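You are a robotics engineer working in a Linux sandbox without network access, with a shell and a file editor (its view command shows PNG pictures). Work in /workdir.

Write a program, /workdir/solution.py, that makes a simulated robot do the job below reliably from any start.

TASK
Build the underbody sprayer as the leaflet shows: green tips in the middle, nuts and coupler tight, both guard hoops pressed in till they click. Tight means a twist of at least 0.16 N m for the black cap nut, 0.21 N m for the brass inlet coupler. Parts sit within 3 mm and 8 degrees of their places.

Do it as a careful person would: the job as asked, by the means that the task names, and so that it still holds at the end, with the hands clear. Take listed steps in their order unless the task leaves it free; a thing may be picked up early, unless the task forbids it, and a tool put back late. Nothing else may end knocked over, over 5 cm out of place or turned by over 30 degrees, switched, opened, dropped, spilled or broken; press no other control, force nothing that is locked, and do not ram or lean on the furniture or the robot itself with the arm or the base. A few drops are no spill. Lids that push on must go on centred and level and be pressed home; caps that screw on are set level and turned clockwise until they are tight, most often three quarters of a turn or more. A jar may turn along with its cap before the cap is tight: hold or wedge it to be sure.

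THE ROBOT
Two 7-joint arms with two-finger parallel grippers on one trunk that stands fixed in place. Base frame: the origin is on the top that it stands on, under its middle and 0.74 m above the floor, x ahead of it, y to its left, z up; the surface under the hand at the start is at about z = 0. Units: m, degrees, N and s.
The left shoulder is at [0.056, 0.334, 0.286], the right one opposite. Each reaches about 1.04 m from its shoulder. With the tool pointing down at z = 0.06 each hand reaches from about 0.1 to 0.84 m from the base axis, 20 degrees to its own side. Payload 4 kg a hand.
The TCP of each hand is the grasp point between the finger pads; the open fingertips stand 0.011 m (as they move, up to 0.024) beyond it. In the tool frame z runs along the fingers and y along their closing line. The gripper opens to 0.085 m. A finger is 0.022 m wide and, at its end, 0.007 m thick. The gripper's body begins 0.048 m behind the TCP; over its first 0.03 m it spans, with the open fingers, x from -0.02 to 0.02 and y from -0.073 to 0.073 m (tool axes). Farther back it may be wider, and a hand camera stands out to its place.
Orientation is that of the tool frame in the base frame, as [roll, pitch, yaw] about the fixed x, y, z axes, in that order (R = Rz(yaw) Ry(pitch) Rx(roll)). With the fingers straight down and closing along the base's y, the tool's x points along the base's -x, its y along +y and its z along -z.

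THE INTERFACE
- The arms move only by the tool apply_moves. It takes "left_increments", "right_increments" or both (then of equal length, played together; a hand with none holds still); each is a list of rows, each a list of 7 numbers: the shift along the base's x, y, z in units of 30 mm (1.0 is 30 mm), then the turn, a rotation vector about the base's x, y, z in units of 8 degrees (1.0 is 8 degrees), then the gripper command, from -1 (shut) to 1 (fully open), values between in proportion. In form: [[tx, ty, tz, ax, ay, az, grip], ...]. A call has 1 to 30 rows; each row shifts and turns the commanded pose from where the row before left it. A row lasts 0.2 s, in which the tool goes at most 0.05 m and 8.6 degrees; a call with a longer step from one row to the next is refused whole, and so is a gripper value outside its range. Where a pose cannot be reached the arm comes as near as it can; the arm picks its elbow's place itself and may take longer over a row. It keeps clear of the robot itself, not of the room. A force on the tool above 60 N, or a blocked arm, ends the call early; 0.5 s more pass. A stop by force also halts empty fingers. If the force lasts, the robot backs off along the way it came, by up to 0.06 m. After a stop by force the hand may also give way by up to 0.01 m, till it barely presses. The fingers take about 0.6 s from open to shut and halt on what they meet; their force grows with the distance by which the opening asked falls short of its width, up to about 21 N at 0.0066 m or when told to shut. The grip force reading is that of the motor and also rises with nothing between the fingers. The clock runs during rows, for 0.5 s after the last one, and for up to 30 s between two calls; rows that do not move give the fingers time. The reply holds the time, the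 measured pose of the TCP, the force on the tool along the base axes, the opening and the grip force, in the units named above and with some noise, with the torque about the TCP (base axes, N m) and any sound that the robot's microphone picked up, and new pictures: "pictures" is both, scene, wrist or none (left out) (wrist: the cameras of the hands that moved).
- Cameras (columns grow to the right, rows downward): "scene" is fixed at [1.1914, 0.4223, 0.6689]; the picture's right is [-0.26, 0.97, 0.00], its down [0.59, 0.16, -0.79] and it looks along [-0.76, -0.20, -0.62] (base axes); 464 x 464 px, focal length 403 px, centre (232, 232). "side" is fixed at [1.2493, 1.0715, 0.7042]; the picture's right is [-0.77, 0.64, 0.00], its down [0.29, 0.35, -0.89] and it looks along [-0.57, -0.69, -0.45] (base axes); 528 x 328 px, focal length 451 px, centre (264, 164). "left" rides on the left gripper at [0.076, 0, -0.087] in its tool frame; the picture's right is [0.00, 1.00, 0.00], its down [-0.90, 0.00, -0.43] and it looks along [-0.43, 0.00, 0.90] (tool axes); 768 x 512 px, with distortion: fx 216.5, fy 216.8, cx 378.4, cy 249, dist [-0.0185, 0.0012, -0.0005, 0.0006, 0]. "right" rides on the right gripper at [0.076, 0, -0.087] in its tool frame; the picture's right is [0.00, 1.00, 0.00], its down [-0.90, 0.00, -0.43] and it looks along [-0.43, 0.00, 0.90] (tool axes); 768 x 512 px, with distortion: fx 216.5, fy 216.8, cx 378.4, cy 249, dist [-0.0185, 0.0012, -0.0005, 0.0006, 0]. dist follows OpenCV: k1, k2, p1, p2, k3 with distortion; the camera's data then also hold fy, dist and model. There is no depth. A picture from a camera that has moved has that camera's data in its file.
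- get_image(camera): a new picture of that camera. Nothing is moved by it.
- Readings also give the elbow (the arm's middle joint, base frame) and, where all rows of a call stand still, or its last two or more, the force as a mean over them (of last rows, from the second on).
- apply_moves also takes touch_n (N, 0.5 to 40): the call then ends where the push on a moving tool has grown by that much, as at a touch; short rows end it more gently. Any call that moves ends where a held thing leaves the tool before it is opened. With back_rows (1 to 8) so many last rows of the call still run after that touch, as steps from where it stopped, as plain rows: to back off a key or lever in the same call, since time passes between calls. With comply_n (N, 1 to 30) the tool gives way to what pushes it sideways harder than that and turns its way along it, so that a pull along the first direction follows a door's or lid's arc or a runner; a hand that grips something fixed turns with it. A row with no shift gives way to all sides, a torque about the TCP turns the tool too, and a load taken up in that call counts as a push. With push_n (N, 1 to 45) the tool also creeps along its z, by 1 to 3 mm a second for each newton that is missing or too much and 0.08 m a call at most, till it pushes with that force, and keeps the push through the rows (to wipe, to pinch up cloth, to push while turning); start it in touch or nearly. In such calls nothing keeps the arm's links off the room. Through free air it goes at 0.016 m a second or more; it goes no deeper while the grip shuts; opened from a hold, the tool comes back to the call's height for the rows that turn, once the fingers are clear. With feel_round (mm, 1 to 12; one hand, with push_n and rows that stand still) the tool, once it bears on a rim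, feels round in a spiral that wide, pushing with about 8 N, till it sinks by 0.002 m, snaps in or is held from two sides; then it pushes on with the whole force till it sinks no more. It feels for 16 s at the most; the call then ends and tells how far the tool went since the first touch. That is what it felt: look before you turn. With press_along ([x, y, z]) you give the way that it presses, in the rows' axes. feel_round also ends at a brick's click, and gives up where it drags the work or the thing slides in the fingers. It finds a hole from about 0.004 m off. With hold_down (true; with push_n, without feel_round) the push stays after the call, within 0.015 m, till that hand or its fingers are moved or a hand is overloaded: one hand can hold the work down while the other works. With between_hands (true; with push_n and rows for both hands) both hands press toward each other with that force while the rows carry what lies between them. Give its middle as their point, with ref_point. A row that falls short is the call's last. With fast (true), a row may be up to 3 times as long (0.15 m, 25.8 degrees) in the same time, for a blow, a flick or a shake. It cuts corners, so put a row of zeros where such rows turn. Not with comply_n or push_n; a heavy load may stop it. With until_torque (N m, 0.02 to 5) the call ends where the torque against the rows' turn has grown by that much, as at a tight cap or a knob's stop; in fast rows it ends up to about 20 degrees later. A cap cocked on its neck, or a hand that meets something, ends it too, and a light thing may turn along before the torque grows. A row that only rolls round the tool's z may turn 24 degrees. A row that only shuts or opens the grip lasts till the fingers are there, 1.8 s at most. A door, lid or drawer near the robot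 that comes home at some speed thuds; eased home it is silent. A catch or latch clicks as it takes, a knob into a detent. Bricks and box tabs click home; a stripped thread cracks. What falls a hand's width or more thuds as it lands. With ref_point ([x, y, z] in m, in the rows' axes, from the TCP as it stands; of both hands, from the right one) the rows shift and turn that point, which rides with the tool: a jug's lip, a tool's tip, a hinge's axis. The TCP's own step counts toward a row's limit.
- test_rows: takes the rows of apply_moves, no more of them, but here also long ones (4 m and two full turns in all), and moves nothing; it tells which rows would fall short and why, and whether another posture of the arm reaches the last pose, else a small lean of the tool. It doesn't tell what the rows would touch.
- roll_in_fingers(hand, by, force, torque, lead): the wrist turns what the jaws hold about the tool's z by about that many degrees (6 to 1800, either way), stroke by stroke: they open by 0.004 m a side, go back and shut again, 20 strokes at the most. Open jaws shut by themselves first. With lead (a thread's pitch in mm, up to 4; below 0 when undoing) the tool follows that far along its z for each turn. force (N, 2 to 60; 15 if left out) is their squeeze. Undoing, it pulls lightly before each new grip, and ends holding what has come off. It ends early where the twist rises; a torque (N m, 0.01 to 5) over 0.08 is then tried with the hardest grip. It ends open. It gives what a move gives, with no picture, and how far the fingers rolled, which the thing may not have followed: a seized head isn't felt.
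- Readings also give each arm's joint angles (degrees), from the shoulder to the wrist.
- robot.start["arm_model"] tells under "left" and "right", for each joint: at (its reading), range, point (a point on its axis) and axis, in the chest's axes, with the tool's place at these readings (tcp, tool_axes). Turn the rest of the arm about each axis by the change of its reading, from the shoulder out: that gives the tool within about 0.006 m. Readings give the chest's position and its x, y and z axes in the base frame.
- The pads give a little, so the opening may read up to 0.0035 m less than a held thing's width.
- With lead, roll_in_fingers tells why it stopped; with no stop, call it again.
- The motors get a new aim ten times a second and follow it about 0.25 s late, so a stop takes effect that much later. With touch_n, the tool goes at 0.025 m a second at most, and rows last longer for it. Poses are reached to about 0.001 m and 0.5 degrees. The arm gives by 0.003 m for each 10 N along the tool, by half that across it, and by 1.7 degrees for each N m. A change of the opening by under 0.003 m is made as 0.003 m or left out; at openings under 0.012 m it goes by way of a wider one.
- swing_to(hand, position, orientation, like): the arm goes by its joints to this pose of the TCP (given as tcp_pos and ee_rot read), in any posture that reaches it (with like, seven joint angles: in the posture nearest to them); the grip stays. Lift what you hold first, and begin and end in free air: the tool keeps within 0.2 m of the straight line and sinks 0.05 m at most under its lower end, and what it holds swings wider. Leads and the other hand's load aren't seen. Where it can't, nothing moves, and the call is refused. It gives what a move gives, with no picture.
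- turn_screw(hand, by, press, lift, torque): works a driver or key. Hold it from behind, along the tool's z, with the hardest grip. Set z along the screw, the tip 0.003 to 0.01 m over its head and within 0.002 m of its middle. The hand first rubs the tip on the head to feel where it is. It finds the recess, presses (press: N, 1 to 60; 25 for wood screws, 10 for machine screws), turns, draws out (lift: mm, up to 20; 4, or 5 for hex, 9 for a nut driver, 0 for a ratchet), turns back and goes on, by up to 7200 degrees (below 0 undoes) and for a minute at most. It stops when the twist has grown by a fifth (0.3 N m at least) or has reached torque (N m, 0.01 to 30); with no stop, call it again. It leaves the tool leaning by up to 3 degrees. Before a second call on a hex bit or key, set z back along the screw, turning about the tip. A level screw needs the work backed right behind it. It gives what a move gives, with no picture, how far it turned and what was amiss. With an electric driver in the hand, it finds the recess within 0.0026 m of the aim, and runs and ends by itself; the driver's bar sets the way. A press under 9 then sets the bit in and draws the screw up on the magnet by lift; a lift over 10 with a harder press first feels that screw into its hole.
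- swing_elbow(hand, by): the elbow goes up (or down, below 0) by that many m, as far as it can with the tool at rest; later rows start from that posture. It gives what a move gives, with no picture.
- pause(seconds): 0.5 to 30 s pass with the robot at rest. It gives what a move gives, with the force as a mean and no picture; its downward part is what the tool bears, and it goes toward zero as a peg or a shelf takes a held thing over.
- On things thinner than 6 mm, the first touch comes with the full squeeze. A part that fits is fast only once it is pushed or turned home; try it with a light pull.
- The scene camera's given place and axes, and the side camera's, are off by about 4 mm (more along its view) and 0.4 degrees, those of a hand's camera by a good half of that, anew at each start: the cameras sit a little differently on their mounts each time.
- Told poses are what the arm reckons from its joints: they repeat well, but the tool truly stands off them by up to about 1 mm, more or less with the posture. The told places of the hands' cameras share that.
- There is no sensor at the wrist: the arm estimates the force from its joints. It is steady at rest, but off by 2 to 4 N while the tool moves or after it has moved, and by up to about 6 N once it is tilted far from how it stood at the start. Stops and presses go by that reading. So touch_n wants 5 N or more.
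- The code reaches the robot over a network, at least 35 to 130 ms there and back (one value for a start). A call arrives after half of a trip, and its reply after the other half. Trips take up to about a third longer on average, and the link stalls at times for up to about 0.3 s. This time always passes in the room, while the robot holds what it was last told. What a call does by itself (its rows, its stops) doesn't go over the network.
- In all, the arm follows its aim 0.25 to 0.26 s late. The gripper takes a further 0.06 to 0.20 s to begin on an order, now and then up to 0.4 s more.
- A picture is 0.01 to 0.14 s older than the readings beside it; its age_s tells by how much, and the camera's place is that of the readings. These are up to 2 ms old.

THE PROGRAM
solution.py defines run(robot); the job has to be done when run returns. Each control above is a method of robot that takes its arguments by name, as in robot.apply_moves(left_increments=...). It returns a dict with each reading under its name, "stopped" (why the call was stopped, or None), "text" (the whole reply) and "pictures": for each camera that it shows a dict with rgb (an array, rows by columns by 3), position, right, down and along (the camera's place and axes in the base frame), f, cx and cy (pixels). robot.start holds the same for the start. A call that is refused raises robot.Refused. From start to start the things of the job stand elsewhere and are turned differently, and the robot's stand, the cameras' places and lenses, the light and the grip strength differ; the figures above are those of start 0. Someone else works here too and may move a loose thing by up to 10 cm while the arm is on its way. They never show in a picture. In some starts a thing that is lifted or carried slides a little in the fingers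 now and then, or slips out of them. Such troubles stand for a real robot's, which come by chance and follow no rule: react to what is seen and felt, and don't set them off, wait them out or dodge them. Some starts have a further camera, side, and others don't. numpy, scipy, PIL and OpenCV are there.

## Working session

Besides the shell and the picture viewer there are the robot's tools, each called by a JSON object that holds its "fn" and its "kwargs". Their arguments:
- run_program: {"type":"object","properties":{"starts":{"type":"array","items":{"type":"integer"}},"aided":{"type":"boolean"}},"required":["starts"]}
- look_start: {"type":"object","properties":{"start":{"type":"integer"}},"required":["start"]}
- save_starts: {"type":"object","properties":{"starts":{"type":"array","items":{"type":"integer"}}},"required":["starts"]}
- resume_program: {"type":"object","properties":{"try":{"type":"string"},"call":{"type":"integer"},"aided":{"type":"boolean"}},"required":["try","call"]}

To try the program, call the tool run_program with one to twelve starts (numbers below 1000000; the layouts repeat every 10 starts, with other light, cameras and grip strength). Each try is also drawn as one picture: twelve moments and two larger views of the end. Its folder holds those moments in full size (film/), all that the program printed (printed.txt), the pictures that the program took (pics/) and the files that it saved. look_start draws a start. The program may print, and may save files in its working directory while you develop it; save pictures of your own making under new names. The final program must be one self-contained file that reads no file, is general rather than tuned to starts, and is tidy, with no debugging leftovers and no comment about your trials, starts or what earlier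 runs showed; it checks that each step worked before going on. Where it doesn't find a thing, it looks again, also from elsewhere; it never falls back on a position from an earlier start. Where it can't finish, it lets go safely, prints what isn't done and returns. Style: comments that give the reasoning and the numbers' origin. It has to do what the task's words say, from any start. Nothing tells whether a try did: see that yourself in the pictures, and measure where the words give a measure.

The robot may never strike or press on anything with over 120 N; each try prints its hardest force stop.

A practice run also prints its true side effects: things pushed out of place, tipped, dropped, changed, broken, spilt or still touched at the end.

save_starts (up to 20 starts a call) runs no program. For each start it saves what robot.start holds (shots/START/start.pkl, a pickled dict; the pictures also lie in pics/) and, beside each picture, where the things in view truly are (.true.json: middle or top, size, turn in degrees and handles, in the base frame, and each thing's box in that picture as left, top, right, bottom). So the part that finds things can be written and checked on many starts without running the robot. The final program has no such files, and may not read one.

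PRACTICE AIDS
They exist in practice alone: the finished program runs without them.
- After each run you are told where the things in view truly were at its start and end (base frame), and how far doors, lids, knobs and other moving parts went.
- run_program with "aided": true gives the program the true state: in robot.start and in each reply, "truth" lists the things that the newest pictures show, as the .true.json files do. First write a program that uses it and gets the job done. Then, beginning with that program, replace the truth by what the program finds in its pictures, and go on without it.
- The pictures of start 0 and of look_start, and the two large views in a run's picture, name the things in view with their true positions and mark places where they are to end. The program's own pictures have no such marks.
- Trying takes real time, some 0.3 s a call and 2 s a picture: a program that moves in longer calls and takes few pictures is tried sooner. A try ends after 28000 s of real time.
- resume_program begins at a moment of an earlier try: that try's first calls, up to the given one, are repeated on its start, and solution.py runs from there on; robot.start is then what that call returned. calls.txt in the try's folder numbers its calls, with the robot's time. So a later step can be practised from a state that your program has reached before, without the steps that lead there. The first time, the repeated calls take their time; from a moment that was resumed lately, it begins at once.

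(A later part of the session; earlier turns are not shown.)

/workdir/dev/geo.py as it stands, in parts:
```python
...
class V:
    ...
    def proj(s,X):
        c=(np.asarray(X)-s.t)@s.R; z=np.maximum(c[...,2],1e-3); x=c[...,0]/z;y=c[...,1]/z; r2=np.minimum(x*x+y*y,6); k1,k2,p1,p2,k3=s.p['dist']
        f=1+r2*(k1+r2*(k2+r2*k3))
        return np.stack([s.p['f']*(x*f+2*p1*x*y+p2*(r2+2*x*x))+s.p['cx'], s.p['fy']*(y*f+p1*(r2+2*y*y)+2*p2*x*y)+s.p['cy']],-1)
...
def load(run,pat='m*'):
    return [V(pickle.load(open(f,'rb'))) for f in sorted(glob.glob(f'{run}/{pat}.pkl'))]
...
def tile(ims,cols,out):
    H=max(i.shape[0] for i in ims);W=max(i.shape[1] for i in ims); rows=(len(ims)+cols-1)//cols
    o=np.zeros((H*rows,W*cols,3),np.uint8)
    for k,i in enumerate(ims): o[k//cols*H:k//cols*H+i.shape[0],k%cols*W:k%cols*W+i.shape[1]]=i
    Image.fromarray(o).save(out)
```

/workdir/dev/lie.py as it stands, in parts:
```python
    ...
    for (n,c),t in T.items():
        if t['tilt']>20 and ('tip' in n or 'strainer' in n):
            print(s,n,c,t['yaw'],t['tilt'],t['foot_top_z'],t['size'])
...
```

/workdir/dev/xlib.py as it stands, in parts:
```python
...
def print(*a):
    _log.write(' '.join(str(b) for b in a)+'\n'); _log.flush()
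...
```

```bash
cd /workdir; sed -e 's/ gf [0-9.]*//' runs/008_start0/log.txt | cut -c1-200
```

```text
swing t 3.2 p [0.3204, -0.234, 0.3958] r [179.7, -0.1, 154.9] F [1.1, 0.6, 0.4] M [-0.18, 0.2, -0.06] w 0.0852 J [21.4, -5.1, 1.5, 95.1, -0.1, 90.0, 135.1] STOP None
swing t 12.8 p [0.3474, 0.2243, 0.279] r [179.8, 0.1, 0.1] F [0.2, 2.1, 1.1] M [-0.22, 0.12, -0.02] w 0.0852 J [12.5, 2.2, -7.4, 109.8, 0.1, 68.0, -20.1] STOP None
go t 14.4 p [0.5202, 0.2196, 0.1797] r [180.0, 0.1, 0.0] F [0.3, -0.5, 0.4] M [0.13, 0.07, -0.1] w 0.0852 J [10.3, 29.4, -4.5, 92.0, 2.6, 58.8, -15.5] STOP None
      err [ 0.2 -0.4 -0.3  0.  -0.1  0. ]
roll 90 t 16.1 p [0.5194, 0.2182, 0.1799] r [-179.9, 0.0, 89.9] F [-0.7, 1.0, 2.3] M [-0.06, -0.01, 0.08] w 0.0852 J [51.7, 41.9, 65.5, 93.8, -39.9, 71.2, -67.8] STOP None
roll -192 t 19.1 p [0.5203, 0.2195, 0.1803] r [-179.7, -0.3, -102.2] F [1.1, -0.9, 0.5] M [0.1, 0.21, 0.03] w 0.0852 J [-25.5, 51.8, -75.2, 91.0, 51.0, 77.5, 46.2] STOP None
roll 192 t 22.0 p [0.5194, 0.2191, 0.1803] r [179.5, 0.4, 89.9] F [-1.1, 0.2, 1.8] M [-0.01, -0.13, -0.05] w 0.0852 J [51.7, 41.2, 65.3, 94.5, -40.0, 70.2, -67.5] STOP None
roll -192 t 24.9 p [0.5202, 0.2198, 0.1804] r [-179.1, -0.2, -102.2] F [0.2, -1.6, 1.8] M [0.24, 0.08, -0.05] w 0.0852 J [-25.7, 51.4, -75.3, 91.6, 51.2, 76.7, 45.8] STOP None
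roll 192 t 27.8 p [0.5199, 0.2191, 0.1799] r [178.9, 0.4, 89.9] F [-2.0, 0.9, 1.2] M [-0.08, -0.24, 0.01] w 0.0852 J [51.9, 40.8, 65.1, 95.1, -40.0, 69.2, -67.5] STOP None
roll -100 t 29.6 p [0.5201, 0.2196, 0.1803] r [179.8, -1.2, -10.3] F [0.5, 0.3, 2.0] M [0.06, 0.07, -0.03] w 0.0852 J [6.9, 28.9, -9.5, 93.3, 5.4, 57.0, -7.7] STOP None
elbow t 30.5 p [0.5199, 0.2194, 0.1801] r [179.7, -1.2, -10.0] F [0.9, 0.5, 2.1] M [0.03, 0.1, -0.04] w 0.0852 J [7.0, 28.9, -9.3, 93.3, 5.2, 57.0, -7.9] STOP None
     > left hand out of reach, approached as far as the arm can: row 1
near t 33.2 p [0.1651, 0.1826, 0.18] r [-179.8, 13.9, -55.2] F [1.6, -0.4, 1.7] M [0.06, 0.14, 0.06] w 0.0852 J [24.2, 6.7, -32.9, 130.0, 3.8, 58.3, -4.6] STOP None
      err [-0.7  0.6  0.6 -0.2  0.1  0.2]
stroke 45 t 35.0 p [0.167, 0.1843, 0.1795] r [-179.8, 13.9, -10.1] F [-1.1, -0.3, 3.6] M [0.19, -0.21, -0.02] w 0.0852 J [18.0, 4.1, -24.4, 132.3, -6.7, 56.1, -28.1] STOP None
    c [-0.7 -0.8  0.1]
stroke -90 t 37.8 p [0.1614, 0.1826, 0.1792] r [179.8, 14.0, -100.5] F [0.1, -1.0, 0.4] M [0.16, 0.06, 0.0] w 0.0852 J [29.2, 5.1, -40.7, 132.3, 12.2, 56.8, 22.5] STOP None
    c [-0.8  1.4 -0.2]
stroke 90 t 39.3 p [0.1663, 0.1845, 0.179] r [-179.8, 14.0, -9.8] F [-0.9, 0.0, 1.3] M [0.01, -0.16, 0.07] w 0.0852 J [18.7, 4.0, -23.7, 132.4, -6.9, 56.0, -28.2] STOP None
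    c [-1.5 -0.6 -0.4]
stroke -90 t 41.1 p [0.1615, 0.1833, 0.1798] r [179.8, 14.0, -100.4] F [0.2, -0.8, 0.9] M [0.14, -0.01, -0.03] w 0.0852 J [29.6, 4.8, -40.0, 132.3, 11.9, 56.9, 22.8] STOP None
    c [-0.7  2.1  0.4]
stroke 90 t 42.6 p [0.1655, 0.1834, 0.1793] r [-179.8, 13.9, -9.6] F [0.3, -0.5, 1.3] M [0.13, 0.05, 0.03] w 0.0852 J [19.3, 3.8, -23.3, 132.5, -7.1, 55.9, -28.5] STOP None
    c [-2.2 -1.7 -0.1]
elbow t 43.4 p [0.1654, 0.1834, 0.1793] r [-179.8, 13.8, -10.0] F [0.3, -0.6, 1.3] M [0.14, 0.05, 0.02] w 0.0852 J [19.4, 3.9, -23.4, 132.4, -6.9, 56.0, -28.3] STOP None
     > left hand out of reach, approached as far as the arm can: row 1
go t 46.1 p [0.5008, 0.1009, 0.1998] r [-180.0, 0.3, -0.3] F [0.4, 0.0, 1.7] M [-0.05, 0.0, -0.01] w 0.0852 J [18.1, 31.9, -14.8, 84.7, 8.4, 64.7, -34.0] STOP None
      err [ 0.8  0.9 -0.2 -0.3 -0.3  0. ]
   TRUTH [([0.565, 0.037, 0.016], -64.0, 90)]
over t 48.6 p [0.559, 0.0455, 0.0912] r [179.8, -0.1, -63.7] F [0.4, 0.2, 0.6] M [0.04, 0.06, 0.05] w 0.0504 J [15.8, 50.8, -26.8, 74.4, 23.5, 60.3, 18.0] STOP None
      err [-1.2 -1.4  0.2  0.3  0.1 -0.2]
down t 49.9 p [0.56, 0.0471, 0.0304] r [179.8, -0.1, -64.0] F [0.1, 0.8, 1.5] M [-0.1, 0.09, 0.03] w 0.0504 J [16.4, 55.5, -24.8, 76.8, 25.3, 53.1, 17.1] STOP None
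      err [-0.2  0.2 -0.6  0.   0.1 -0.2]
grip t 51.1 p [0.5606, 0.0475, 0.0313] r [179.8, -0.1, -64.0] F [0.7, 1.8, 1.2] M [-0.28, 0.16, 0.0] w 0.0319 J [16.4, 55.5, -24.8, 76.7, 25.3, 53.2, 17.1] STOP None
s 1 -64.0
carry t 54.6 p [0.62, -0.0399, 0.0409] r [-179.7, 0.1, -119.9] F [-0.8, 0.9, 0.2] M [-0.21, -0.15, 0.02] w 0.0319 J [22.4, 68.1, -34.0, 47.4, 33.4, 71.4, 71.7] STOP None
      err [ 0.   0.1 -0.1  0.1 -0.1  0.3]
put t 56.7 p [0.6198, -0.0402, 0.0312] r [-179.7, 0.1, -119.9] F [0.2, 0.7, 3.2] M [0.03, 0.03, 0.04] w 0.0319 J [22.5, 68.9, -33.8, 47.6, 33.5, 70.5, 71.6] STOP stopped in row 6 (left hand): the forc
     > stopped in row 6 (left hand): the force on the tool changed by as much as was asked; the commanded pose now lies on the row's line, as far along as the tool got
      err [-0.2 -0.2  2.2  0.1 -0.1  0.3]
grip t 57.9 p [0.6197, -0.0402, 0.0312] r [-179.7, 0.1, -119.9] F [0.2, 0.8, 2.7] M [0.03, 0.01, 0.04] w 0.0451 J [22.5, 68.9, -33.7, 47.6, 33.5, 70.5, 71.6] STOP None
up t 59.5 p [0.6196, -0.0396, 0.101] r [179.8, -0.3, -120.4] F [0.5, 0.3, 0.6] M [-0.12, 0.03, -0.05] w 0.0451 J [23.0, 64.8, -34.7, 43.0, 31.4, 78.8, 74.2] STOP None
      err [-0.4  0.4  0.  -0.4  0.3 -0.2]
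   TRUTH [([0.611, -0.048, 0.016], 150.0, 90)]
over t 62.9 p [0.6094, -0.0469, 0.0888] r [179.2, -50.0, -29.5] F [0.0, 2.6, 0.2] M [-0.42, 0.12, -0.23] w 0.0499 J [34.7, 46.5, -2.5, 110.0, -12.7, -27.0, 8.2] STOP None
      err [ 0.8 -0.3  1.2  0.5  0.  -0.8]
   TRUTH [([0.611, -0.048, 0.016], 150.0, 90)]
down t 64.5 p [0.6102, -0.0466, 0.0301] r [-179.5, -50.1, -30.4] F [-0.9, 2.0, 4.4] M [-0.49, 0.04, -0.23] w 0.0504 J [35.6, 54.5, -1.8, 109.2, -11.0, -34.2, 6.2] STOP None
      err [ 1.6  0.   2.5 -0.4  0.1  0.5]
grip t 66.0 p [0.6105, -0.0466, 0.0306] r [-179.7, -50.3, -30.2] F [-0.9, 2.2, 5.5] M [-0.36, -0.03, -0.19] w 0.0473 J [35.5, 54.6, -1.9, 109.3, -10.9, -34.6, 6.1] STOP None
carry t 67.2 p [0.6069, -0.0465, 0.1232] r [-180.0, -49.7, -30.0] F [0.9, 0.5, -0.7] M [-0.22, 0.23, -0.24] w 0.0437 J [37.1, 41.7, 0.4, 110.0, -13.8, -21.8, 8.2] STOP None
      err [-1.7  0.1 -4.4  0.  -0.3  0. ]
turn t 70.5 p [0.5586, 0.0045, 0.1275] r [-179.6, 29.5, -69.5] F [0.5, -0.3, 0.5] M [0.08, -0.02, -0.02] w 0.0437 J [42.0, 75.8, 17.6, 12.5, 0.0, 116.8, 35.8] STOP None
     > left hand out of reach, approached as far as the arm can: row 12 (row 12: joint 6 at its end (1 is at the shoulder); short by 0.002 m and 4.0 degrees)
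      err [ 5.6 -4.3 -1.3  5.5 10.5  0.4]
   TRUTH [([0.55, 0.02, 0.124], -81.0, 89)]
low t 71.7 p [0.5566, 0.0063, 0.1052] r [-179.3, 32.0, -71.0] F [0.1, -0.3, -1.1] M [0.08, -0.03, 0.03] w 0.0437 J [42.8, 78.6, 18.2, 11.5, 1.0, 116.8, 36.6] STOP None
     > left hand out of reach, approached as far as the arm can: row 1 (row 1: joint 6 at its end (1 is at the shoulder); short by 0.022 m and 3.0 degrees)
      err [ 3.6 -2.5 66.4  4.   8.   0.7]
put t 77.5 p [0.5523, 0.0111, 0.0601] r [-179.6, 36.0, -73.2] F [1.3, -1.5, 0.6] M [0.16, 0.1, 0.14] w 0.0437 J [43.3, 84.8, 19.1, 7.4, 2.3, 117.9, 37.5] STOP stopped in row 26 (left hand): the force 
     > stopped in row 26 (left hand): the force on the tool changed by as much as was asked; the commanded pose now lies on the row's line, as far along as the tool got
      err [-0.7  2.3 34.3  1.8  4.   0.4]
grip t 78.9 p [0.5518, 0.0116, 0.0602] r [-179.6, 36.0, -73.5] F [-0.5, -1.0, 1.3] M [0.13, -0.16, -0.02] w 0.0456 J [43.7, 83.7, 19.1, 9.9, 2.4, 116.4, 37.7] STOP None
up t 79.7 p [0.5506, 0.0113, 0.0631] r [-179.6, 36.0, -73.5] F [0.7, -0.7, 0.6] M [0.27, 0.01, 0.02] w 0.0456 J [43.9, 83.2, 19.0, 10.7, 2.5, 116.2, 37.7] STOP None
     > left hand out of reach, approached as far as the arm can: row 1 (row 1: joint 6 at its end (1 is at the shoulder); short by 0.022 m and 2.0 degrees)
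      err [ -2.4   2.5 -45.7   1.5   4.    0.4]
back t 82.1 p [0.5007, 0.0203, 0.12] r [-179.8, 0.2, -20.0] F [0.4, 0.1, 0.8] M [-0.05, 0.04, 0.07] w 0.0456 J [48.8, 42.5, 24.2, 82.7, -18.7, 59.0, -0.5] STOP None
      err [ 0.7  0.3  0.   0.  -0.2  0.2]
   TRUTH [([0.544, 0.038, 0.016], -114.0, 90)]
over t 83.5 p [0.5435, 0.0375, 0.0903] r [-179.9, 0.4, -0.1] F [-1.2, 0.7, 0.7] M [-0.12, -0.09, 0.04] w 0.0456 J [45.7, 48.5, 27.7, 78.0, -23.8, 59.7, -13.8] STOP None
      err [-0.5  0.  -0.7 -0.1 -0.4  0.1]
down t 84.7 p [0.5447, 0.0377, 0.0309] r [179.9, -0.1, 0.0] F [-0.2, -0.3, 1.5] M [-0.07, 0.07, 0.0] w 0.0456 J [45.4, 53.4, 26.8, 80.6, -27.3, 52.3, -11.2] STOP None
      err [ 0.7  0.2 -0.1  0.   0.1 -0.1]
grip t 85.8 p [0.5446, 0.0378, 0.0319] r [179.8, -0.2, 0.0] F [0.8, -0.8, 1.9] M [0.07, 0.08, 0.05] w 0.0319 J [45.4, 53.3, 26.8, 80.7, -27.3, 52.3, -11.1] STOP None
carry t 88.2 p [0.3887, 0.1623, 0.1482] r [-179.9, -0.2, 0.0] F [0.6, 1.1, 1.3] M [0.0, 0.11, -0.03] w 0.0319 J [52.0, 22.1, 32.9, 115.6, -16.1, 46.6, -9.8] STOP None
      err [-0.8 -0.6 -0.8  0.   0.2  0.1]
   TRUTH [([0.39, 0.163, 0.132], -94.0, 90)]
low t 89.2 p [0.3904, 0.1639, 0.117] r [-179.9, 0.0, -0.1] F [0.3, 1.2, 0.6] M [-0.09, 0.14, 0.0] w 0.0319 J [49.3, 25.8, 30.5, 117.5, -19.3, 41.6, -6.6] STOP None
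      err [ 0.9  1.   0.  -0.1 -0.   0.1]
low t 90.2 p [0.3893, 0.1623, 0.1127] r [-180.0, 0.1, -0.1] F [-0.1, -0.9, 2.0] M [0.21, 0.04, 0.1] w 0.0319 J [49.1, 26.2, 30.0, 117.9, -19.8, 40.9, -6.3] STOP None
      err [-0.2 -0.6 -0.3 -0.1 -0.1  0. ]
put t 91.5 p [0.3891, 0.1625, 0.1098] r [-180.0, 0.1, -0.1] F [-0.5, -0.2, 1.9] M [0.13, 0.16, 0.07] w 0.0319 J [48.9, 26.6, 29.8, 118.1, -20.1, 40.4, -6.1] STOP stopped in row 4 (left hand): the forc
     > stopped in row 4 (left hand): the force on the tool changed by as much as was asked; the commanded pose now lies on the row's line, as far along as the tool got
      err [-0.4 -0.4 12.8 -0.1 -0.1  0. ]
   TRUTH [([0.39, 0.163, 0.094], -94.0, 90)]
roll -90 t 94.6 p [0.3895, 0.1625, 0.1098] r [-180.0, -0.1, -90.2] F [0.8, 0.1, 4.1] M [-0.1, 0.02, -0.05] w 0.0319 J [28.7, 24.8, 2.7, 117.5, -2.0, 37.7, 65.5] STOP None
grip t 95.6 p [0.3892, 0.1625, 0.1081] r [180.0, -0.1, -89.7] F [0.1, -0.4, 1.1] M [0.05, 0.06, 0.02] w 0.042 J [28.8, 24.9, 2.8, 117.6, -2.1, 37.4, 65.1] STOP None
   TRUTH [([0.389, 0.162, 0.093], 176.0, 90)]
roll 179.7 t 98.9 p [0.3897, 0.1618, 0.1093] r [179.8, 0.2, 90.1] F [0.5, 2.8, 1.5] M [-0.36, 0.11, -0.06] w 0.042 J [76.0, 47.4, 78.9, 119.2, -54.5, 62.9, -60.0] STOP None
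grip t 100.1 p [0.3898, 0.1624, 0.1088] r [179.8, 0.2, 89.7] F [0.8, 0.0, 1.3] M [-0.01, 0.13, -0.07] w 0.0 J [75.9, 47.3, 78.7, 119.3, -54.4, 62.7, -59.6] STOP None
roll -180 t 108.9 p [0.3897, 0.1622, 0.102] r [-179.7, -0.1, -90.4] F [0.5, 0.3, 6.9] M [-0.01, 0.2, 0.0] w 0.0 J [45.4, 26.8, 24.9, 118.7, -18.0, 37.8, 81.8] STOP None
grip t 110.5 p [0.3896, 0.1624, 0.102] r [-179.7, 0.0, -90.5] F [-0.3, 0.3, 2.3] M [-0.05, -0.01, -0.03] w 0.0425 J [45.4, 26.7, 24.9, 118.8, -17.9, 37.7, 81.9] STOP None
   TRUTH [([0.502, 0.134, 0.016], 131.0, 90)]
roll 180.5 t 113.9 p [0.3898, 0.1628, 0.1] r [179.3, -0.2, 90.5] F [-0.6, 0.4, 2.4] M [0.03, -0.08, 0.05] w 0.0425 J [78.1, 60.3, 91.1, 120.1, -63.5, 75.7, -51.4] STOP None
grip t 119.4 p [0.39, 0.162, 0.102] r [179.8, 0.0, 90.5] F [-0.9, 1.9, 6.3] M [-0.28, -0.05, 0.02] w 0.0 J [77.7, 60.0, 90.9, 119.6, -63.1, 76.2, -51.6] STOP None
roll -180 t 120.5 p [0.3905, 0.1614, 0.1018] r [179.8, 0.0, 84.3] F [-0.3, -0.3, 1.9] M [0.14, -0.03, 0.01] w 0.0 J [77.5, 58.5, 89.4, 119.5, -62.3, 74.5, -46.3] STOP stopped in row 1 (left hand): the
     > stopped in row 1 (left hand): the held thing left the tool; the commanded pose is now the measured one
grip t 121.6 p [0.3905, 0.1614, 0.1019] r [179.7, 0.0, 84.2] F [0.1, 0.2, 0.1] M [0.04, 0.01, 0.0] w 0.0425 J [77.6, 58.5, 89.4, 119.5, -62.3, 74.4, -46.3] STOP None
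   TRUTH [([0.502, 0.134, 0.016], 131.0, 90)]
roll 5.8 t 124.0 p [0.3904, 0.1615, 0.1016] r [179.7, 0.0, 89.8] F [-0.3, 0.6, 1.4] M [-0.1, -0.15, -0.04] w 0.0425 J [77.7, 59.8, 90.7, 119.6, -63.0, 75.8, -51.1] STOP None
grip t 125.4 p [0.3905, 0.1615, 0.1018] r [179.7, 0.0, 89.8] F [0.5, -0.6, 2.1] M [-0.08, 0.06, -0.01] w 0.0 J [77.7, 59.7, 90.7, 119.6, -63.0, 75.8, -51.1] STOP None
roll -180 t 130.7 p [0.3909, 0.1619, 0.1019] r [-179.5, 0.0, -90.2] F [0.3, 1.3, 4.3] M [-0.19, -0.04, -0.07] w 0.0 J [58.8, 30.6, 44.2, 119.2, -31.8, 41.9, 95.9] STOP None
grip t 131.9 p [0.3904, 0.1619, 0.1005] r [-179.8, -0.1, -90.0] F [-0.9, 1.2, 2.4] M [-0.16, -0.17, -0.01] w 0.042 J [58.4, 30.8, 43.9, 119.1, -32.1, 42.0, 96.0] STOP None
   TRUTH [([0.502, 0.134, 0.016], 131.0, 90)]
roll 180 t 135.3 p [0.3904, 0.1619, 0.1007] r [180.0, 0.1, 90.0] F [0.3, -0.2, 1.2] M [0.09, 0.01, -0.02] w 0.042 J [77.1, 67.3, 97.6, 119.5, -66.7, 85.3, -47.2] STOP None
grip t 140.9 p [0.3906, 0.1619, 0.1019] r [-179.9, 0.2, 90.1] F [-1.0, 1.4, 4.7] M [-0.31, 0.01, 0.01] w 0.0 J [77.1, 67.1, 97.6, 119.3, -66.5, 85.4, -47.3] STOP None
roll -180 t 141.9 p [0.3904, 0.1621, 0.1019] r [-179.9, 0.1, 83.7] F [-0.9, -1.1, 1.8] M [0.09, -0.09, 0.0] w 0.0 J [77.2, 65.6, 96.2, 119.3, -65.7, 83.5, -41.7] STOP stopped in row 1 (left hand): the
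     > stopped in row 1 (left hand): the held thing left the tool; the commanded pose is now the measured one
grip t 143.1 p [0.3906, 0.1624, 0.102] r [-179.7, 0.1, 83.7] F [-0.9, 0.0, 0.6] M [0.1, -0.16, 0.0] w 0.0415 J [77.1, 65.6, 96.2, 119.2, -65.6, 83.6, -41.7] STOP None
   TRUTH [([0.502, 0.134, 0.016], 131.0, 90)]
roll 6.3 t 145.6 p [0.3911, 0.1627, 0.102] r [-179.9, 0.0, 90.0] F [-0.3, -0.6, 2.0] M [0.14, -0.11, -0.02] w 0.0415 J [77.1, 66.9, 97.4, 119.2, -66.2, 85.0, -47.4] STOP None
grip t 146.7 p [0.3912, 0.1628, 0.1019] r [-179.9, 0.0, 90.0] F [-0.2, 1.6, 1.6] M [-0.27, -0.02, 0.06] w 0.0 J [77.1, 66.9, 97.4, 119.2, -66.2, 85.0, -47.4] STOP None
twist t 148.1 p [0.3907, 0.1623, 0.1018] r [-179.9, 0.0, 86.0] F [0.3, 0.5, 0.9] M [0.01, -0.04, 0.02] w 0.0 J [77.2, 66.2, 96.8, 119.2, -66.0, 84.2, -43.8] STOP None
twist t 149.5 p [0.3906, 0.1622, 0.1018] r [-179.9, 0.0, 82.2] F [-0.3, 0.9, 2.1] M [-0.14, -0.04, -0.03] w 0.0 J [77.3, 65.6, 96.2, 119.2, -65.7, 83.4, -40.3] STOP None
twist t 150.9 p [0.391, 0.1627, 0.1018] r [-179.9, 0.0, 78.1] F [-0.6, 1.0, 3.4] M [-0.18, -0.22, 0.02] w 0.0 J [77.3, 65.0, 95.5, 119.2, -65.3, 82.6, -36.6] STOP None
twist t 152.2 p [0.391, 0.1628, 0.1018] r [-179.9, -0.1, 74.2] F [-0.3, 0.8, 2.1] M [-0.11, 0.03, 0.05] w 0.0 J [77.3, 64.9, 95.5, 119.2, -65.3, 82.5, -32.7] STOP None
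twist t 153.6 p [0.391, 0.1626, 0.1018] r [-179.9, 0.0, 70.3] F [-0.4, 1.2, 1.4] M [-0.08, -0.12, 0.09] w 0.0 J [77.3, 64.3, 94.9, 119.2, -65.0, 81.7, -29.1] STOP None
twist t 155.0 p [0.39, 0.1619, 0.102] r [-179.9, 0.0, 66.3] F [0.6, 0.9, 1.0] M [-0.07, 0.09, 0.02] w 0.0 J [77.5, 63.6, 94.3, 119.3, -64.7, 80.8, -25.5] STOP None
twist t 156.4 p [0.3901, 0.162, 0.102] r [-179.9, 0.0, 62.2] F [0.7, -0.1, 2.0] M [0.1, 0.16, -0.01] w 0.0 J [77.5, 62.9, 93.6, 119.3, -64.3, 80.0, -21.8] STOP None
twist t 157.8 p [0.3904, 0.1619, 0.102] r [-179.9, 0.1, 58.2] F [0.6, 0.5, 2.3] M [-0.03, 0.03, -0.02] w 0.0 J [77.4, 62.7, 93.4, 119.2, -64.3, 79.9, -17.9] STOP None
grip t 158.9 p [0.3905, 0.162, 0.1023] r [-179.9, 0.0, 58.2] F [-0.5, 0.5, 2.0] M [0.0, -0.07, -0.07] w 0.0425 J [77.4, 62.7, 93.5, 119.3, -64.3, 79.9, -17.9] STOP None
   TRUTH [([0.502, 0.134, 0.016], 131.0, 90)]
up t 160.2 p [0.3909, 0.1628, 0.182] r [180.0, -0.1, 58.2] F [1.4, 1.3, 2.9] M [-0.14, 0.21, 0.09] w 0.0425 J [80.3, 55.9, 101.8, 113.0, -54.3, 86.3, -23.0] STOP None
      err [ 0.4  0.8 -0.3  0.   0.1 -0.1]
```

View /workdir/runs/008_start0/film.png

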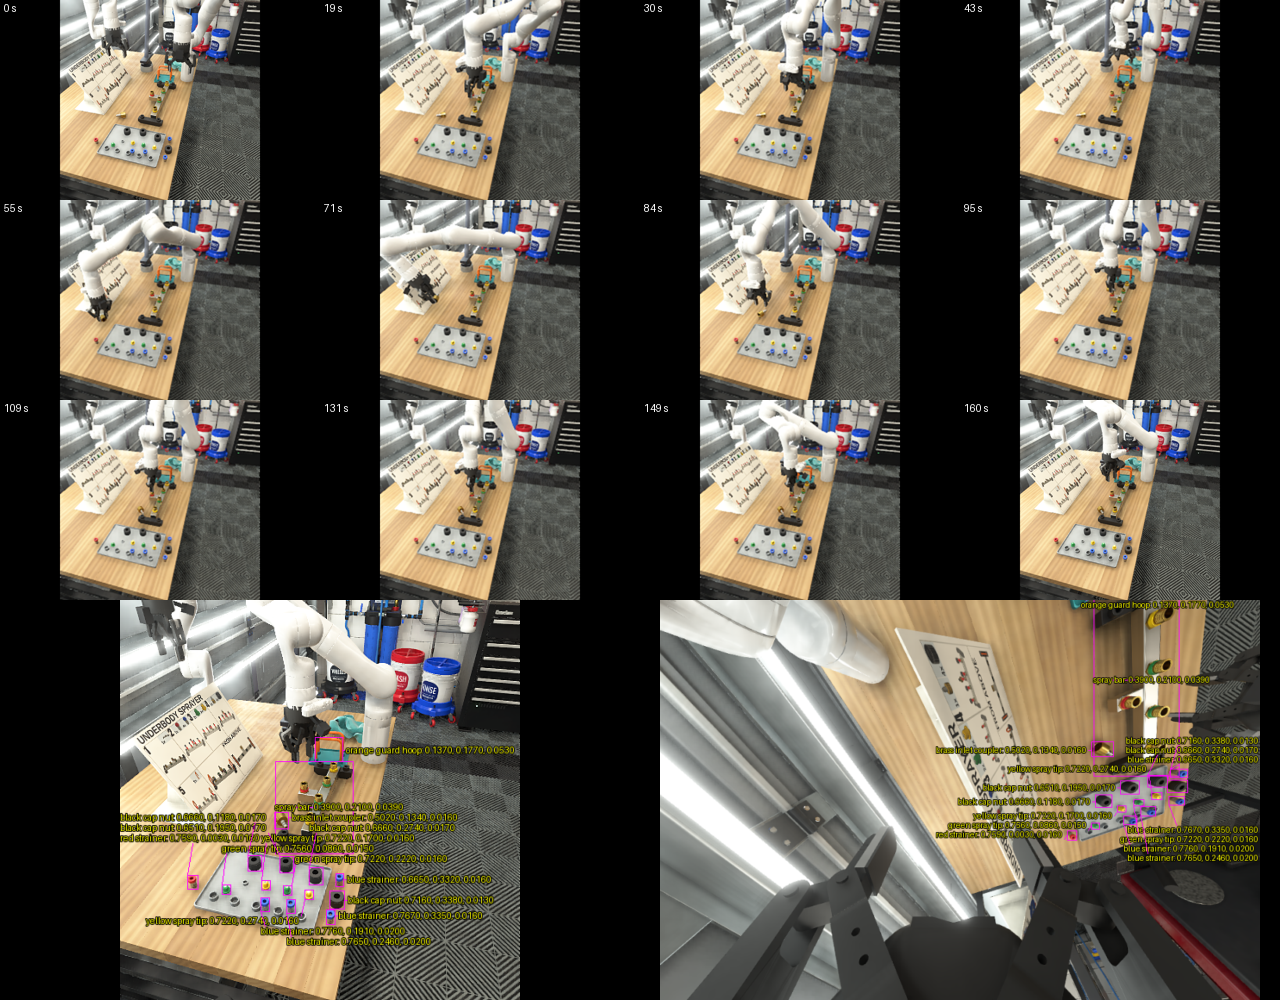

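```bash
cd /workdir; cat > dev/col.py <<'E'
import sys; sys.path.insert(0,'dev')
from geo import *
def chroma(a): a=a.astype(float)+4; return np.stack([np.log(a[...,0]/a[...,1]),np.log(a[...,2]/a[...,1])],-1)
for s in range(20,30):
    Vs=load(f'runs/006_start{s}'); out=[]
    for v in Vs[:7]:
        a=cv2.blur(v.rgb,(3,3))[::2,::2].reshape(-1,3); c=chroma(a)
        w=(c[:,0]>.08)&(c[:,0]<.5)&(c[:,1]<-.2)&(c[:,1]>-.8)&(a.max(1)<245)&(a[:,1]>70)
        g=v.rgb[440:510,330:430].reshape(-1,3).mean(0)
        out.append(f'{np.median(c[w],0)} {np.median(a[w,1]):.0f} g{chroma(g)}{g[1]:.0f}')
    print(s,' | '.join(out[i] for i in (0,1,4,6)))
E
python3 dev/col.py
```

```text
20 [ 0.18  -0.309] 157 g[ 0.048 -0.078]34 | [ 0.188 -0.313] 149 g[ 0.029 -0.083]52 | [ 0.174 -0.297] 170 g[ 0.02  -0.049]34 | [ 0.17  -0.294] 158 g[ 0.011 -0.056]40
21 [ 0.209 -0.397] 143 g[ 0.054 -0.121]33 | [ 0.209 -0.396] 164 g[ 0.01  -0.083]66 | [ 0.201 -0.365] 183 g[ 0.029 -0.093]39 | [ 0.185 -0.348] 176 g[ 0.01  -0.078]50
22 [ 0.204 -0.349] 183 g[ 0.07  -0.104]43 | [ 0.203 -0.348] 179 g[ 0.042 -0.08 ]66 | [ 0.176 -0.317] 191 g[ 0.044 -0.077]40 | [ 0.202 -0.346] 174 g[ 0.053 -0.087]54
23 [ 0.235 -0.352] 177 g[ 0.096 -0.087]40 | [ 0.238 -0.359] 173 g[ 0.041 -0.05 ]71 | [ 0.219 -0.324] 161 g[ 0.067 -0.058]32 | [ 0.207 -0.302] 178 g[ 0.075 -0.075]37
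24 [ 0.161 -0.272] 155 g[ 0.027 -0.044]30 | [ 0.153 -0.256] 188 g[ 0.002 -0.043]66 | [ 0.147 -0.255] 199 g[-0.007 -0.011]47 | [ 0.144 -0.254] 199 g[ 0.013 -0.049]57
25 [ 0.209 -0.298] 156 g[ 0.056 -0.026]44 | [ 0.211 -0.291] 168 g[ 0.043 -0.036]69 | [ 0.198 -0.273] 172 g[ 0.039 -0.007]41 | [ 0.203 -0.279] 169 g[ 0.052 -0.038]51
26 [ 0.141 -0.243] 194 g[-0.006  0.004]51 | [ 0.138 -0.245] 188 g[-0.041  0.014]81 | [ 0.136 -0.231] 188 g[-0.036  0.033]46 | [ 0.141 -0.235] 199 g[-0.038  0.029]57
27 [ 0.161 -0.352] 144 g[ 0.002 -0.068]36 | [ 0.163 -0.342] 145 g[-0.018 -0.054]59 | [ 0.147 -0.312] 163 g[-0.017 -0.05 ]36 | [ 0.144 -0.303] 151 g[-0.012 -0.059]42
28 [ 0.164 -0.288] 165 g[ 0.016 -0.041]42 | [ 0.163 -0.276] 169 g[ 0.005 -0.057]68 | [ 0.148 -0.267] 179 g[-0.004 -0.016]40 | [ 0.149 -0.262] 194 g[ 0.011 -0.048]54
29 [ 0.146 -0.305] 187 g[-0.005 -0.039]45 | [ 0.154 -0.308] 162 g[-0.034 -0.022]63 | [ 0.137 -0.282] 179 g[-0.03  -0.018]41 | [ 0.13  -0.274] 173 g[-0.047 -0.004]50
```

```bash
cd /workdir; cat > dev/col.py <<'E'
import sys; sys.path.insert(0,'dev')
from geo import *
def chroma(a): a=a.astype(float)+4; return np.stack([np.log(a[...,0]/a[...,1]),np.log(a[...,2]/a[...,1])],-1)
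cls={'blue':[],'red':[],'green':[],'yellow':[],'brass':[],'orange':[],'black':[],'all':[]}
for s in range(20,30):
    for v in load(f'runs/006_start{s}'):
        a=cv2.blur(v.rgb,(3,3))[::2,::2].reshape(-1,3); c=chroma(a)
        w=(c[:,0]>.08)&(c[:,0]<.5)&(c[:,1]<-.2)&(c[:,1]>-.8)&(a.max(1)<245)&(a[:,1]>70)
        m=np.median(c[w],0)-[.16,-.28]; C=chroma(v.rgb)-m
        cls['all'].append(np.c_[C[:260].reshape(-1,2),v.rgb[:260].reshape(-1,3)][::37])
        for t in v.p['truth']:
            k=t['name'].split()[0]
            if k not in cls: continue
            p=np.array(t['centre'])+[0,0,.012 if 'strainer' in t['name'] else .044 if k=='orange' else 0]
            uv=v.proj(p); r=int(217*(.017 if k in('brass','black') else .008)/np.linalg.norm(p-v.t))+1
            if 20<uv[0]<740 and 20<uv[1]<270:
                x,y=uv.round().astype(int); sl=np.s_[max(y-r,0):y+r+1,max(x-r,0):x+r+1]
                cls[k].append(np.c_[C[sl].reshape(-1,2),v.rgb[sl].reshape(-1,3)])
ims=[]
for k,L in cls.items():
    L=np.vstack(L); im=np.full((480,400,3),255,np.uint8)
    for g in np.arange(-2,2.1,.5):
        cv2.line(im,(int(200+g*100),0),(int(200+g*100),480),(200,200,200) if g else (0,0,0)); cv2.line(im,(0,int(200-g*100)),(400,int(200-g*100)),(200,200,200) if g else (0,0,0))
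    x=np.clip(200+L[:,0]*100,0,399).astype(int); y=np.clip(200-L[:,1]*100,0,479).astype(int); im[y,x]=L[:,2:]
    cv2.putText(im,k,(5,20),0,.7,(0,0,0)); ims.append(im)
tile(ims,4,'v/a.png')
E
python3 dev/col.py
```

```text
(no output)
```

View /workdir/v/a.png

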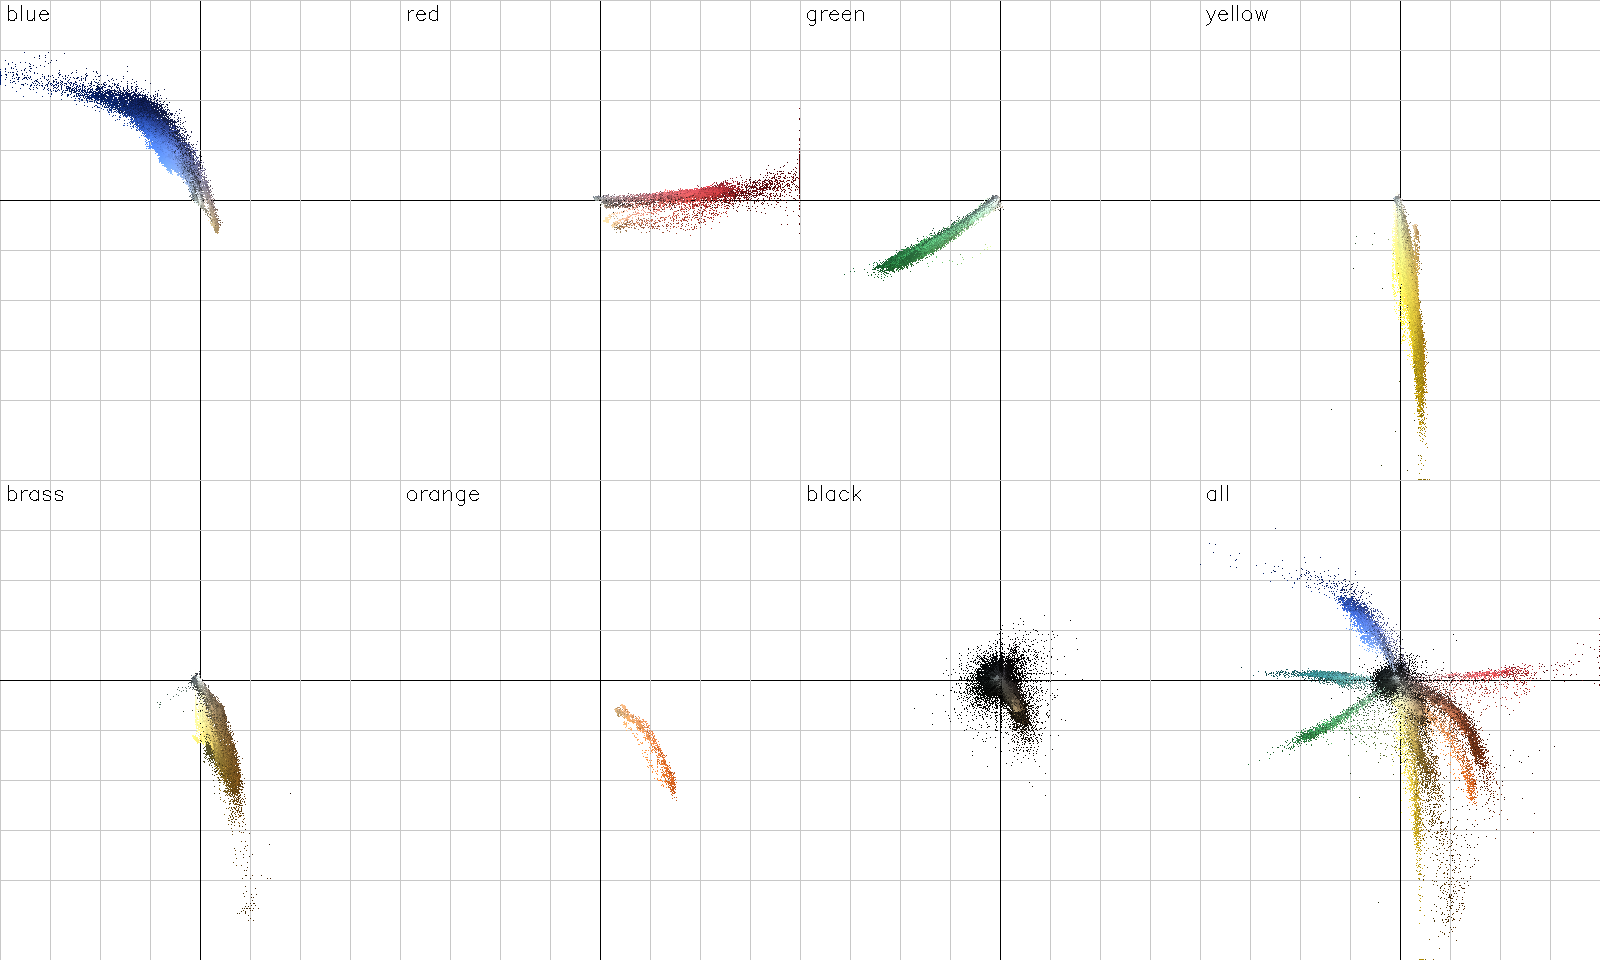

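```bash
cd /workdir; cat > src/0_head.py <<'E'
"""Builds the underbody sprayer: strainers, tips, nuts and coupler, guard hoops.

The left arm does all of it and sees through its hand camera. Every part is looked at from
straight above just before it is taken, every seat just before and after it is filled.
Lengths are in metres and angles in degrees; tables of sizes are in millimetres.
"""
from dataclasses import dataclass, field, replace

import cv2
import numpy as np
from scipy.ndimage import map_coordinates
from scipy.optimize import least_squares
from scipy.spatial.transform import Rotation

MM = 0.001
UP = np.array([0.0, 0.0, 1.0])


class Trouble(Exception):
    """A step did not work; the message says how."""


def wrap(angle):
    return (angle + 180) % 360 - 180


def heading(yaw):
    return np.array([np.cos(np.radians(yaw)), np.sin(np.radians(yaw)), 0.0])


def azimuth(vector):
    return np.degrees(np.arctan2(vector[1], vector[0]))


def unit(vector):
    return vector / np.linalg.norm(vector)


def apart(a, b):
    """Distance as seen from above."""
    return np.hypot(a[0] - b[0], a[1] - b[1])


def ramp(value, zero, one):
    return np.clip((value - zero) / (one - zero), 0, 1)


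def placed(points, place):
    """Points of a thing that stands on the table at place = (x, y, yaw)."""
    ahead, left = heading(place[2]), heading(place[2] + 90)
    return np.asarray(points, float) @ np.array([ahead, left, UP]) + [place[0], place[1], 0]


def circle(axis=UP, count=24):
    """Unit vectors all round an axis."""
    a = unit(np.cross(axis, [0.6, 0.8, 0] if abs(axis[2]) > 0.7 else UP))
    turn = np.linspace(0, 2 * np.pi, count, endpoint=False)[:, None]
    return np.cos(turn) * a + np.sin(turn) * np.cross(axis, a)


def rot(yaw, tilt=0.0, roll=0.0):
    """Tool axes. Yaw points to the camera's side; with tilt > 0 the fingers lean that way."""
    return Rotation.from_euler('xyz', [180 + roll, -tilt, yaw], degrees=True).as_matrix()

E
cat > src/2_view.py <<'E'

# ---------------------------------------------------------------- pictures

# The gripper hides the picture below this line, at any opening.
GRIPPER_OUTLINE = np.array([(0, 512), (0, 410), (150, 335), (215, 320), (265, 262), (492, 262),
                            (545, 320), (610, 335), (768, 415), (768, 512)], np.int32)
WOOD = np.array([0.16, -0.28])   # log(red/green), log(blue/green) of the top under neutral light


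class View:
    """One picture of the hand camera, with its geometry and its colour masks."""

    def __init__(self, picture, mount):
        self.picture = picture
        self.masks = {}
        self.free = np.ones(picture['rgb'].shape[:2], np.uint8)
        cv2.fillPoly(self.free, [GRIPPER_OUTLINE], 0)
        self.free[:3] = self.free[:, :3] = self.free[:, -3:] = 0
        axes = np.array([picture['right'], picture['down'], picture['along']]).T
        self.told_axes = Rotation.from_matrix(axes).as_matrix()
        self.aim(mount)

        # The wooden top fills much of every picture, so it sets white balance and exposure.
        rgb = cv2.GaussianBlur(picture['rgb'].astype(np.float32), (0, 0), 0.6)
        red, green, blue = cv2.split(rgb + 8)
        u, v = np.log(red / green), np.log(blue / green)
        wood = (abs(u - 0.25) < 0.19) & (abs(v + 0.45) < 0.27) & (green > 80) & (red < 255)
        if wood.sum() < 3000:
            wood = np.ones_like(wood)
        self.u = u - np.median(u[wood]) + WOOD[0]
        self.v = v - np.median(v[wood]) + WOOD[1]
        self.light = (red + green + blue) / (3 * np.median(green[wood]))

    def aim(self, mount, shift=np.zeros(3)):
        """Corrects the told place by the mount's error (mm and mrad, in the camera's axes)."""
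        self.axes = self.told_axes @ Rotation.from_rotvec(mount[3:] / 1000).as_matrix()
        self.eye = self.picture['position'] + self.told_axes @ mount[:3] * MM + shift

    def project(self, points):
        lens = self.picture
        k1, k2, p1, p2, k3 = lens['dist']
        local = (points - self.eye) @ self.axes
        depth = np.maximum(local[..., 2], 0.001)
        x, y = local[..., 0] / depth, local[..., 1] / depth
        r2 = np.minimum(x * x + y * y, 6)
        bend = 1 + r2 * (k1 + r2 * (k2 + r2 * k3))
        column = x * bend + 2 * p1 * x * y + p2 * (r2 + 2 * x * x)
        row = y * bend + 2 * p2 * x * y + p1 * (r2 + 2 * y * y)
        return np.stack([lens['f'] * column + lens['cx'], lens['fy'] * row + lens['cy']], -1)

    def sample(self, image, pixels):
        return map_coordinates(image, [pixels[..., 1], pixels[..., 0]], order=1, output=float)

    def sees(self, points):
        return self.sample(self.free, self.project(points)) > 0.99

    def mask(self, colour):
        """How far each pixel has the colour, 0 to 1; each ramp lies between it and the wood."""
        if colour not in self.masks:
            u, v, light = self.u, self.v, self.light
            grey = lambda: ramp(np.hypot(u, v), 0.24, 0.12)
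            golden = lambda: ramp(-v - 1.2 * u, 0.16, 0.42) * ramp(u, -0.25, -0.1)
            rules = {
                'blue': lambda: ramp(v, 0.08, 0.36),
                'red': lambda: ramp(u + 0.8 * v, 0.15, 0.55),
                'green': lambda: ramp(np.minimum(-u, -2 * v), 0.08, 0.45),
                'yellow': golden,
                'brass': lambda: ramp(-v - 1.2 * u, 0.14, 0.3) * ramp(u, -0.25, -0.1),
                'orange': lambda: ramp(u, 0.22, 0.42) * ramp(-v, 0.2, 0.35) * ramp(light, 0.35, 0.5),
                'black': lambda: ramp(light, 0.72, 0.45) * ramp(np.hypot(u, v), 0.45, 0.3),
                'grey': lambda: grey() * ramp(light, 0.4, 0.6),
                'wood': lambda: (ramp(np.hypot(u - WOOD[0], (v - WOOD[1]) * 0.7), 0.13, 0.09)
                                 * ramp(light, 0.4, 0.55)),
                'light': lambda: light,
            }
            self.masks[colour] = rules[colour]().astype(np.float32)
        return self.masks[colour]


# Maps of the table have square cells and cover what the arm can reach.
CELL = 0.003
MAP_X, MAP_Y = np.arange(-0.2, 1.0, CELL), np.arange(-0.4, 0.6, CELL)
MAP = np.stack(np.meshgrid(MAP_X, MAP_Y, indexing='ij'), -1)


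def layers(views, colour, height):
    """Each view's mask laid on the level at that height, and where the view sees that level."""
    points = np.dstack([MAP, np.full(MAP.shape[:2], height)])
    values, seen = [], []
    for view in views:
        pixels = view.project(points).astype(np.float32)
        values.append(cv2.remap(view.mask(colour), pixels, None, cv2.INTER_LINEAR))
        seen.append(cv2.remap(view.free, pixels, None, cv2.INTER_NEAREST))
    return np.array(values), np.array(seen)


def level_map(views, colour, height):
    """The mean over the views: only things at that height fall on the same cells in all."""
    values, seen = layers(views, colour, height)
    return (values * seen).sum(0) / np.maximum(seen.sum(0, dtype=np.float32), 1)

E
cat > dev/lib.py <<'E'
import sys,glob,pickle,time
sys.path.insert(0,'dev')
import numpy as np
np.set_printoptions(precision=3,suppress=True,linewidth=200)
from geo import tile,dots
_src=''.join(open(f).read() for f in sorted(glob.glob('src/[0-9]_*.py')))
open('/tmp/_all.py','w').write(_src)
exec(compile(_src,'/tmp/_all.py','exec'))
def pics(run,pat='m*'): return [pickle.load(open(f,'rb')) for f in sorted(glob.glob(f'{run}/{pat}.pkl'))]
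def grey3(m): return np.dstack([np.clip(m*255,0,255).astype(np.uint8)]*3)
def truths(P):
    T={}
    for p in P:
        for t in p['truth'] or []: T[(t['name'],tuple(t['centre']))]=t
    return list(T.values())
E
mv src/a_arm.py dev/a_arm_old.py
cat > dev/t1.py <<'E'
exec(open('dev/lib.py').read())
ims=[]
col={'blue':(0,0,255),'red':(255,0,0),'green':(0,255,0),'yellow':(255,255,0),'orange':(255,128,0),'black':(255,0,255),'grey':(200,200,200),'wood':(90,60,30)}
for s,i in ((21,1),(24,4),(26,1),(23,7),(22,5),(25,3)):
    v=View(pics(f'runs/006_start{s}')[i],np.zeros(6))
    im=np.clip(sum(v.mask(k)[...,None]*np.array(c) for k,c in col.items()),0,255).astype(np.uint8); cv2.polylines(im,[GRIPPER_OUTLINE],True,(0,255,255))
    ims.append(im)
tile(ims,2,'v/a.png')
E
python3 dev/t1.py
```

```text
(no output)
```

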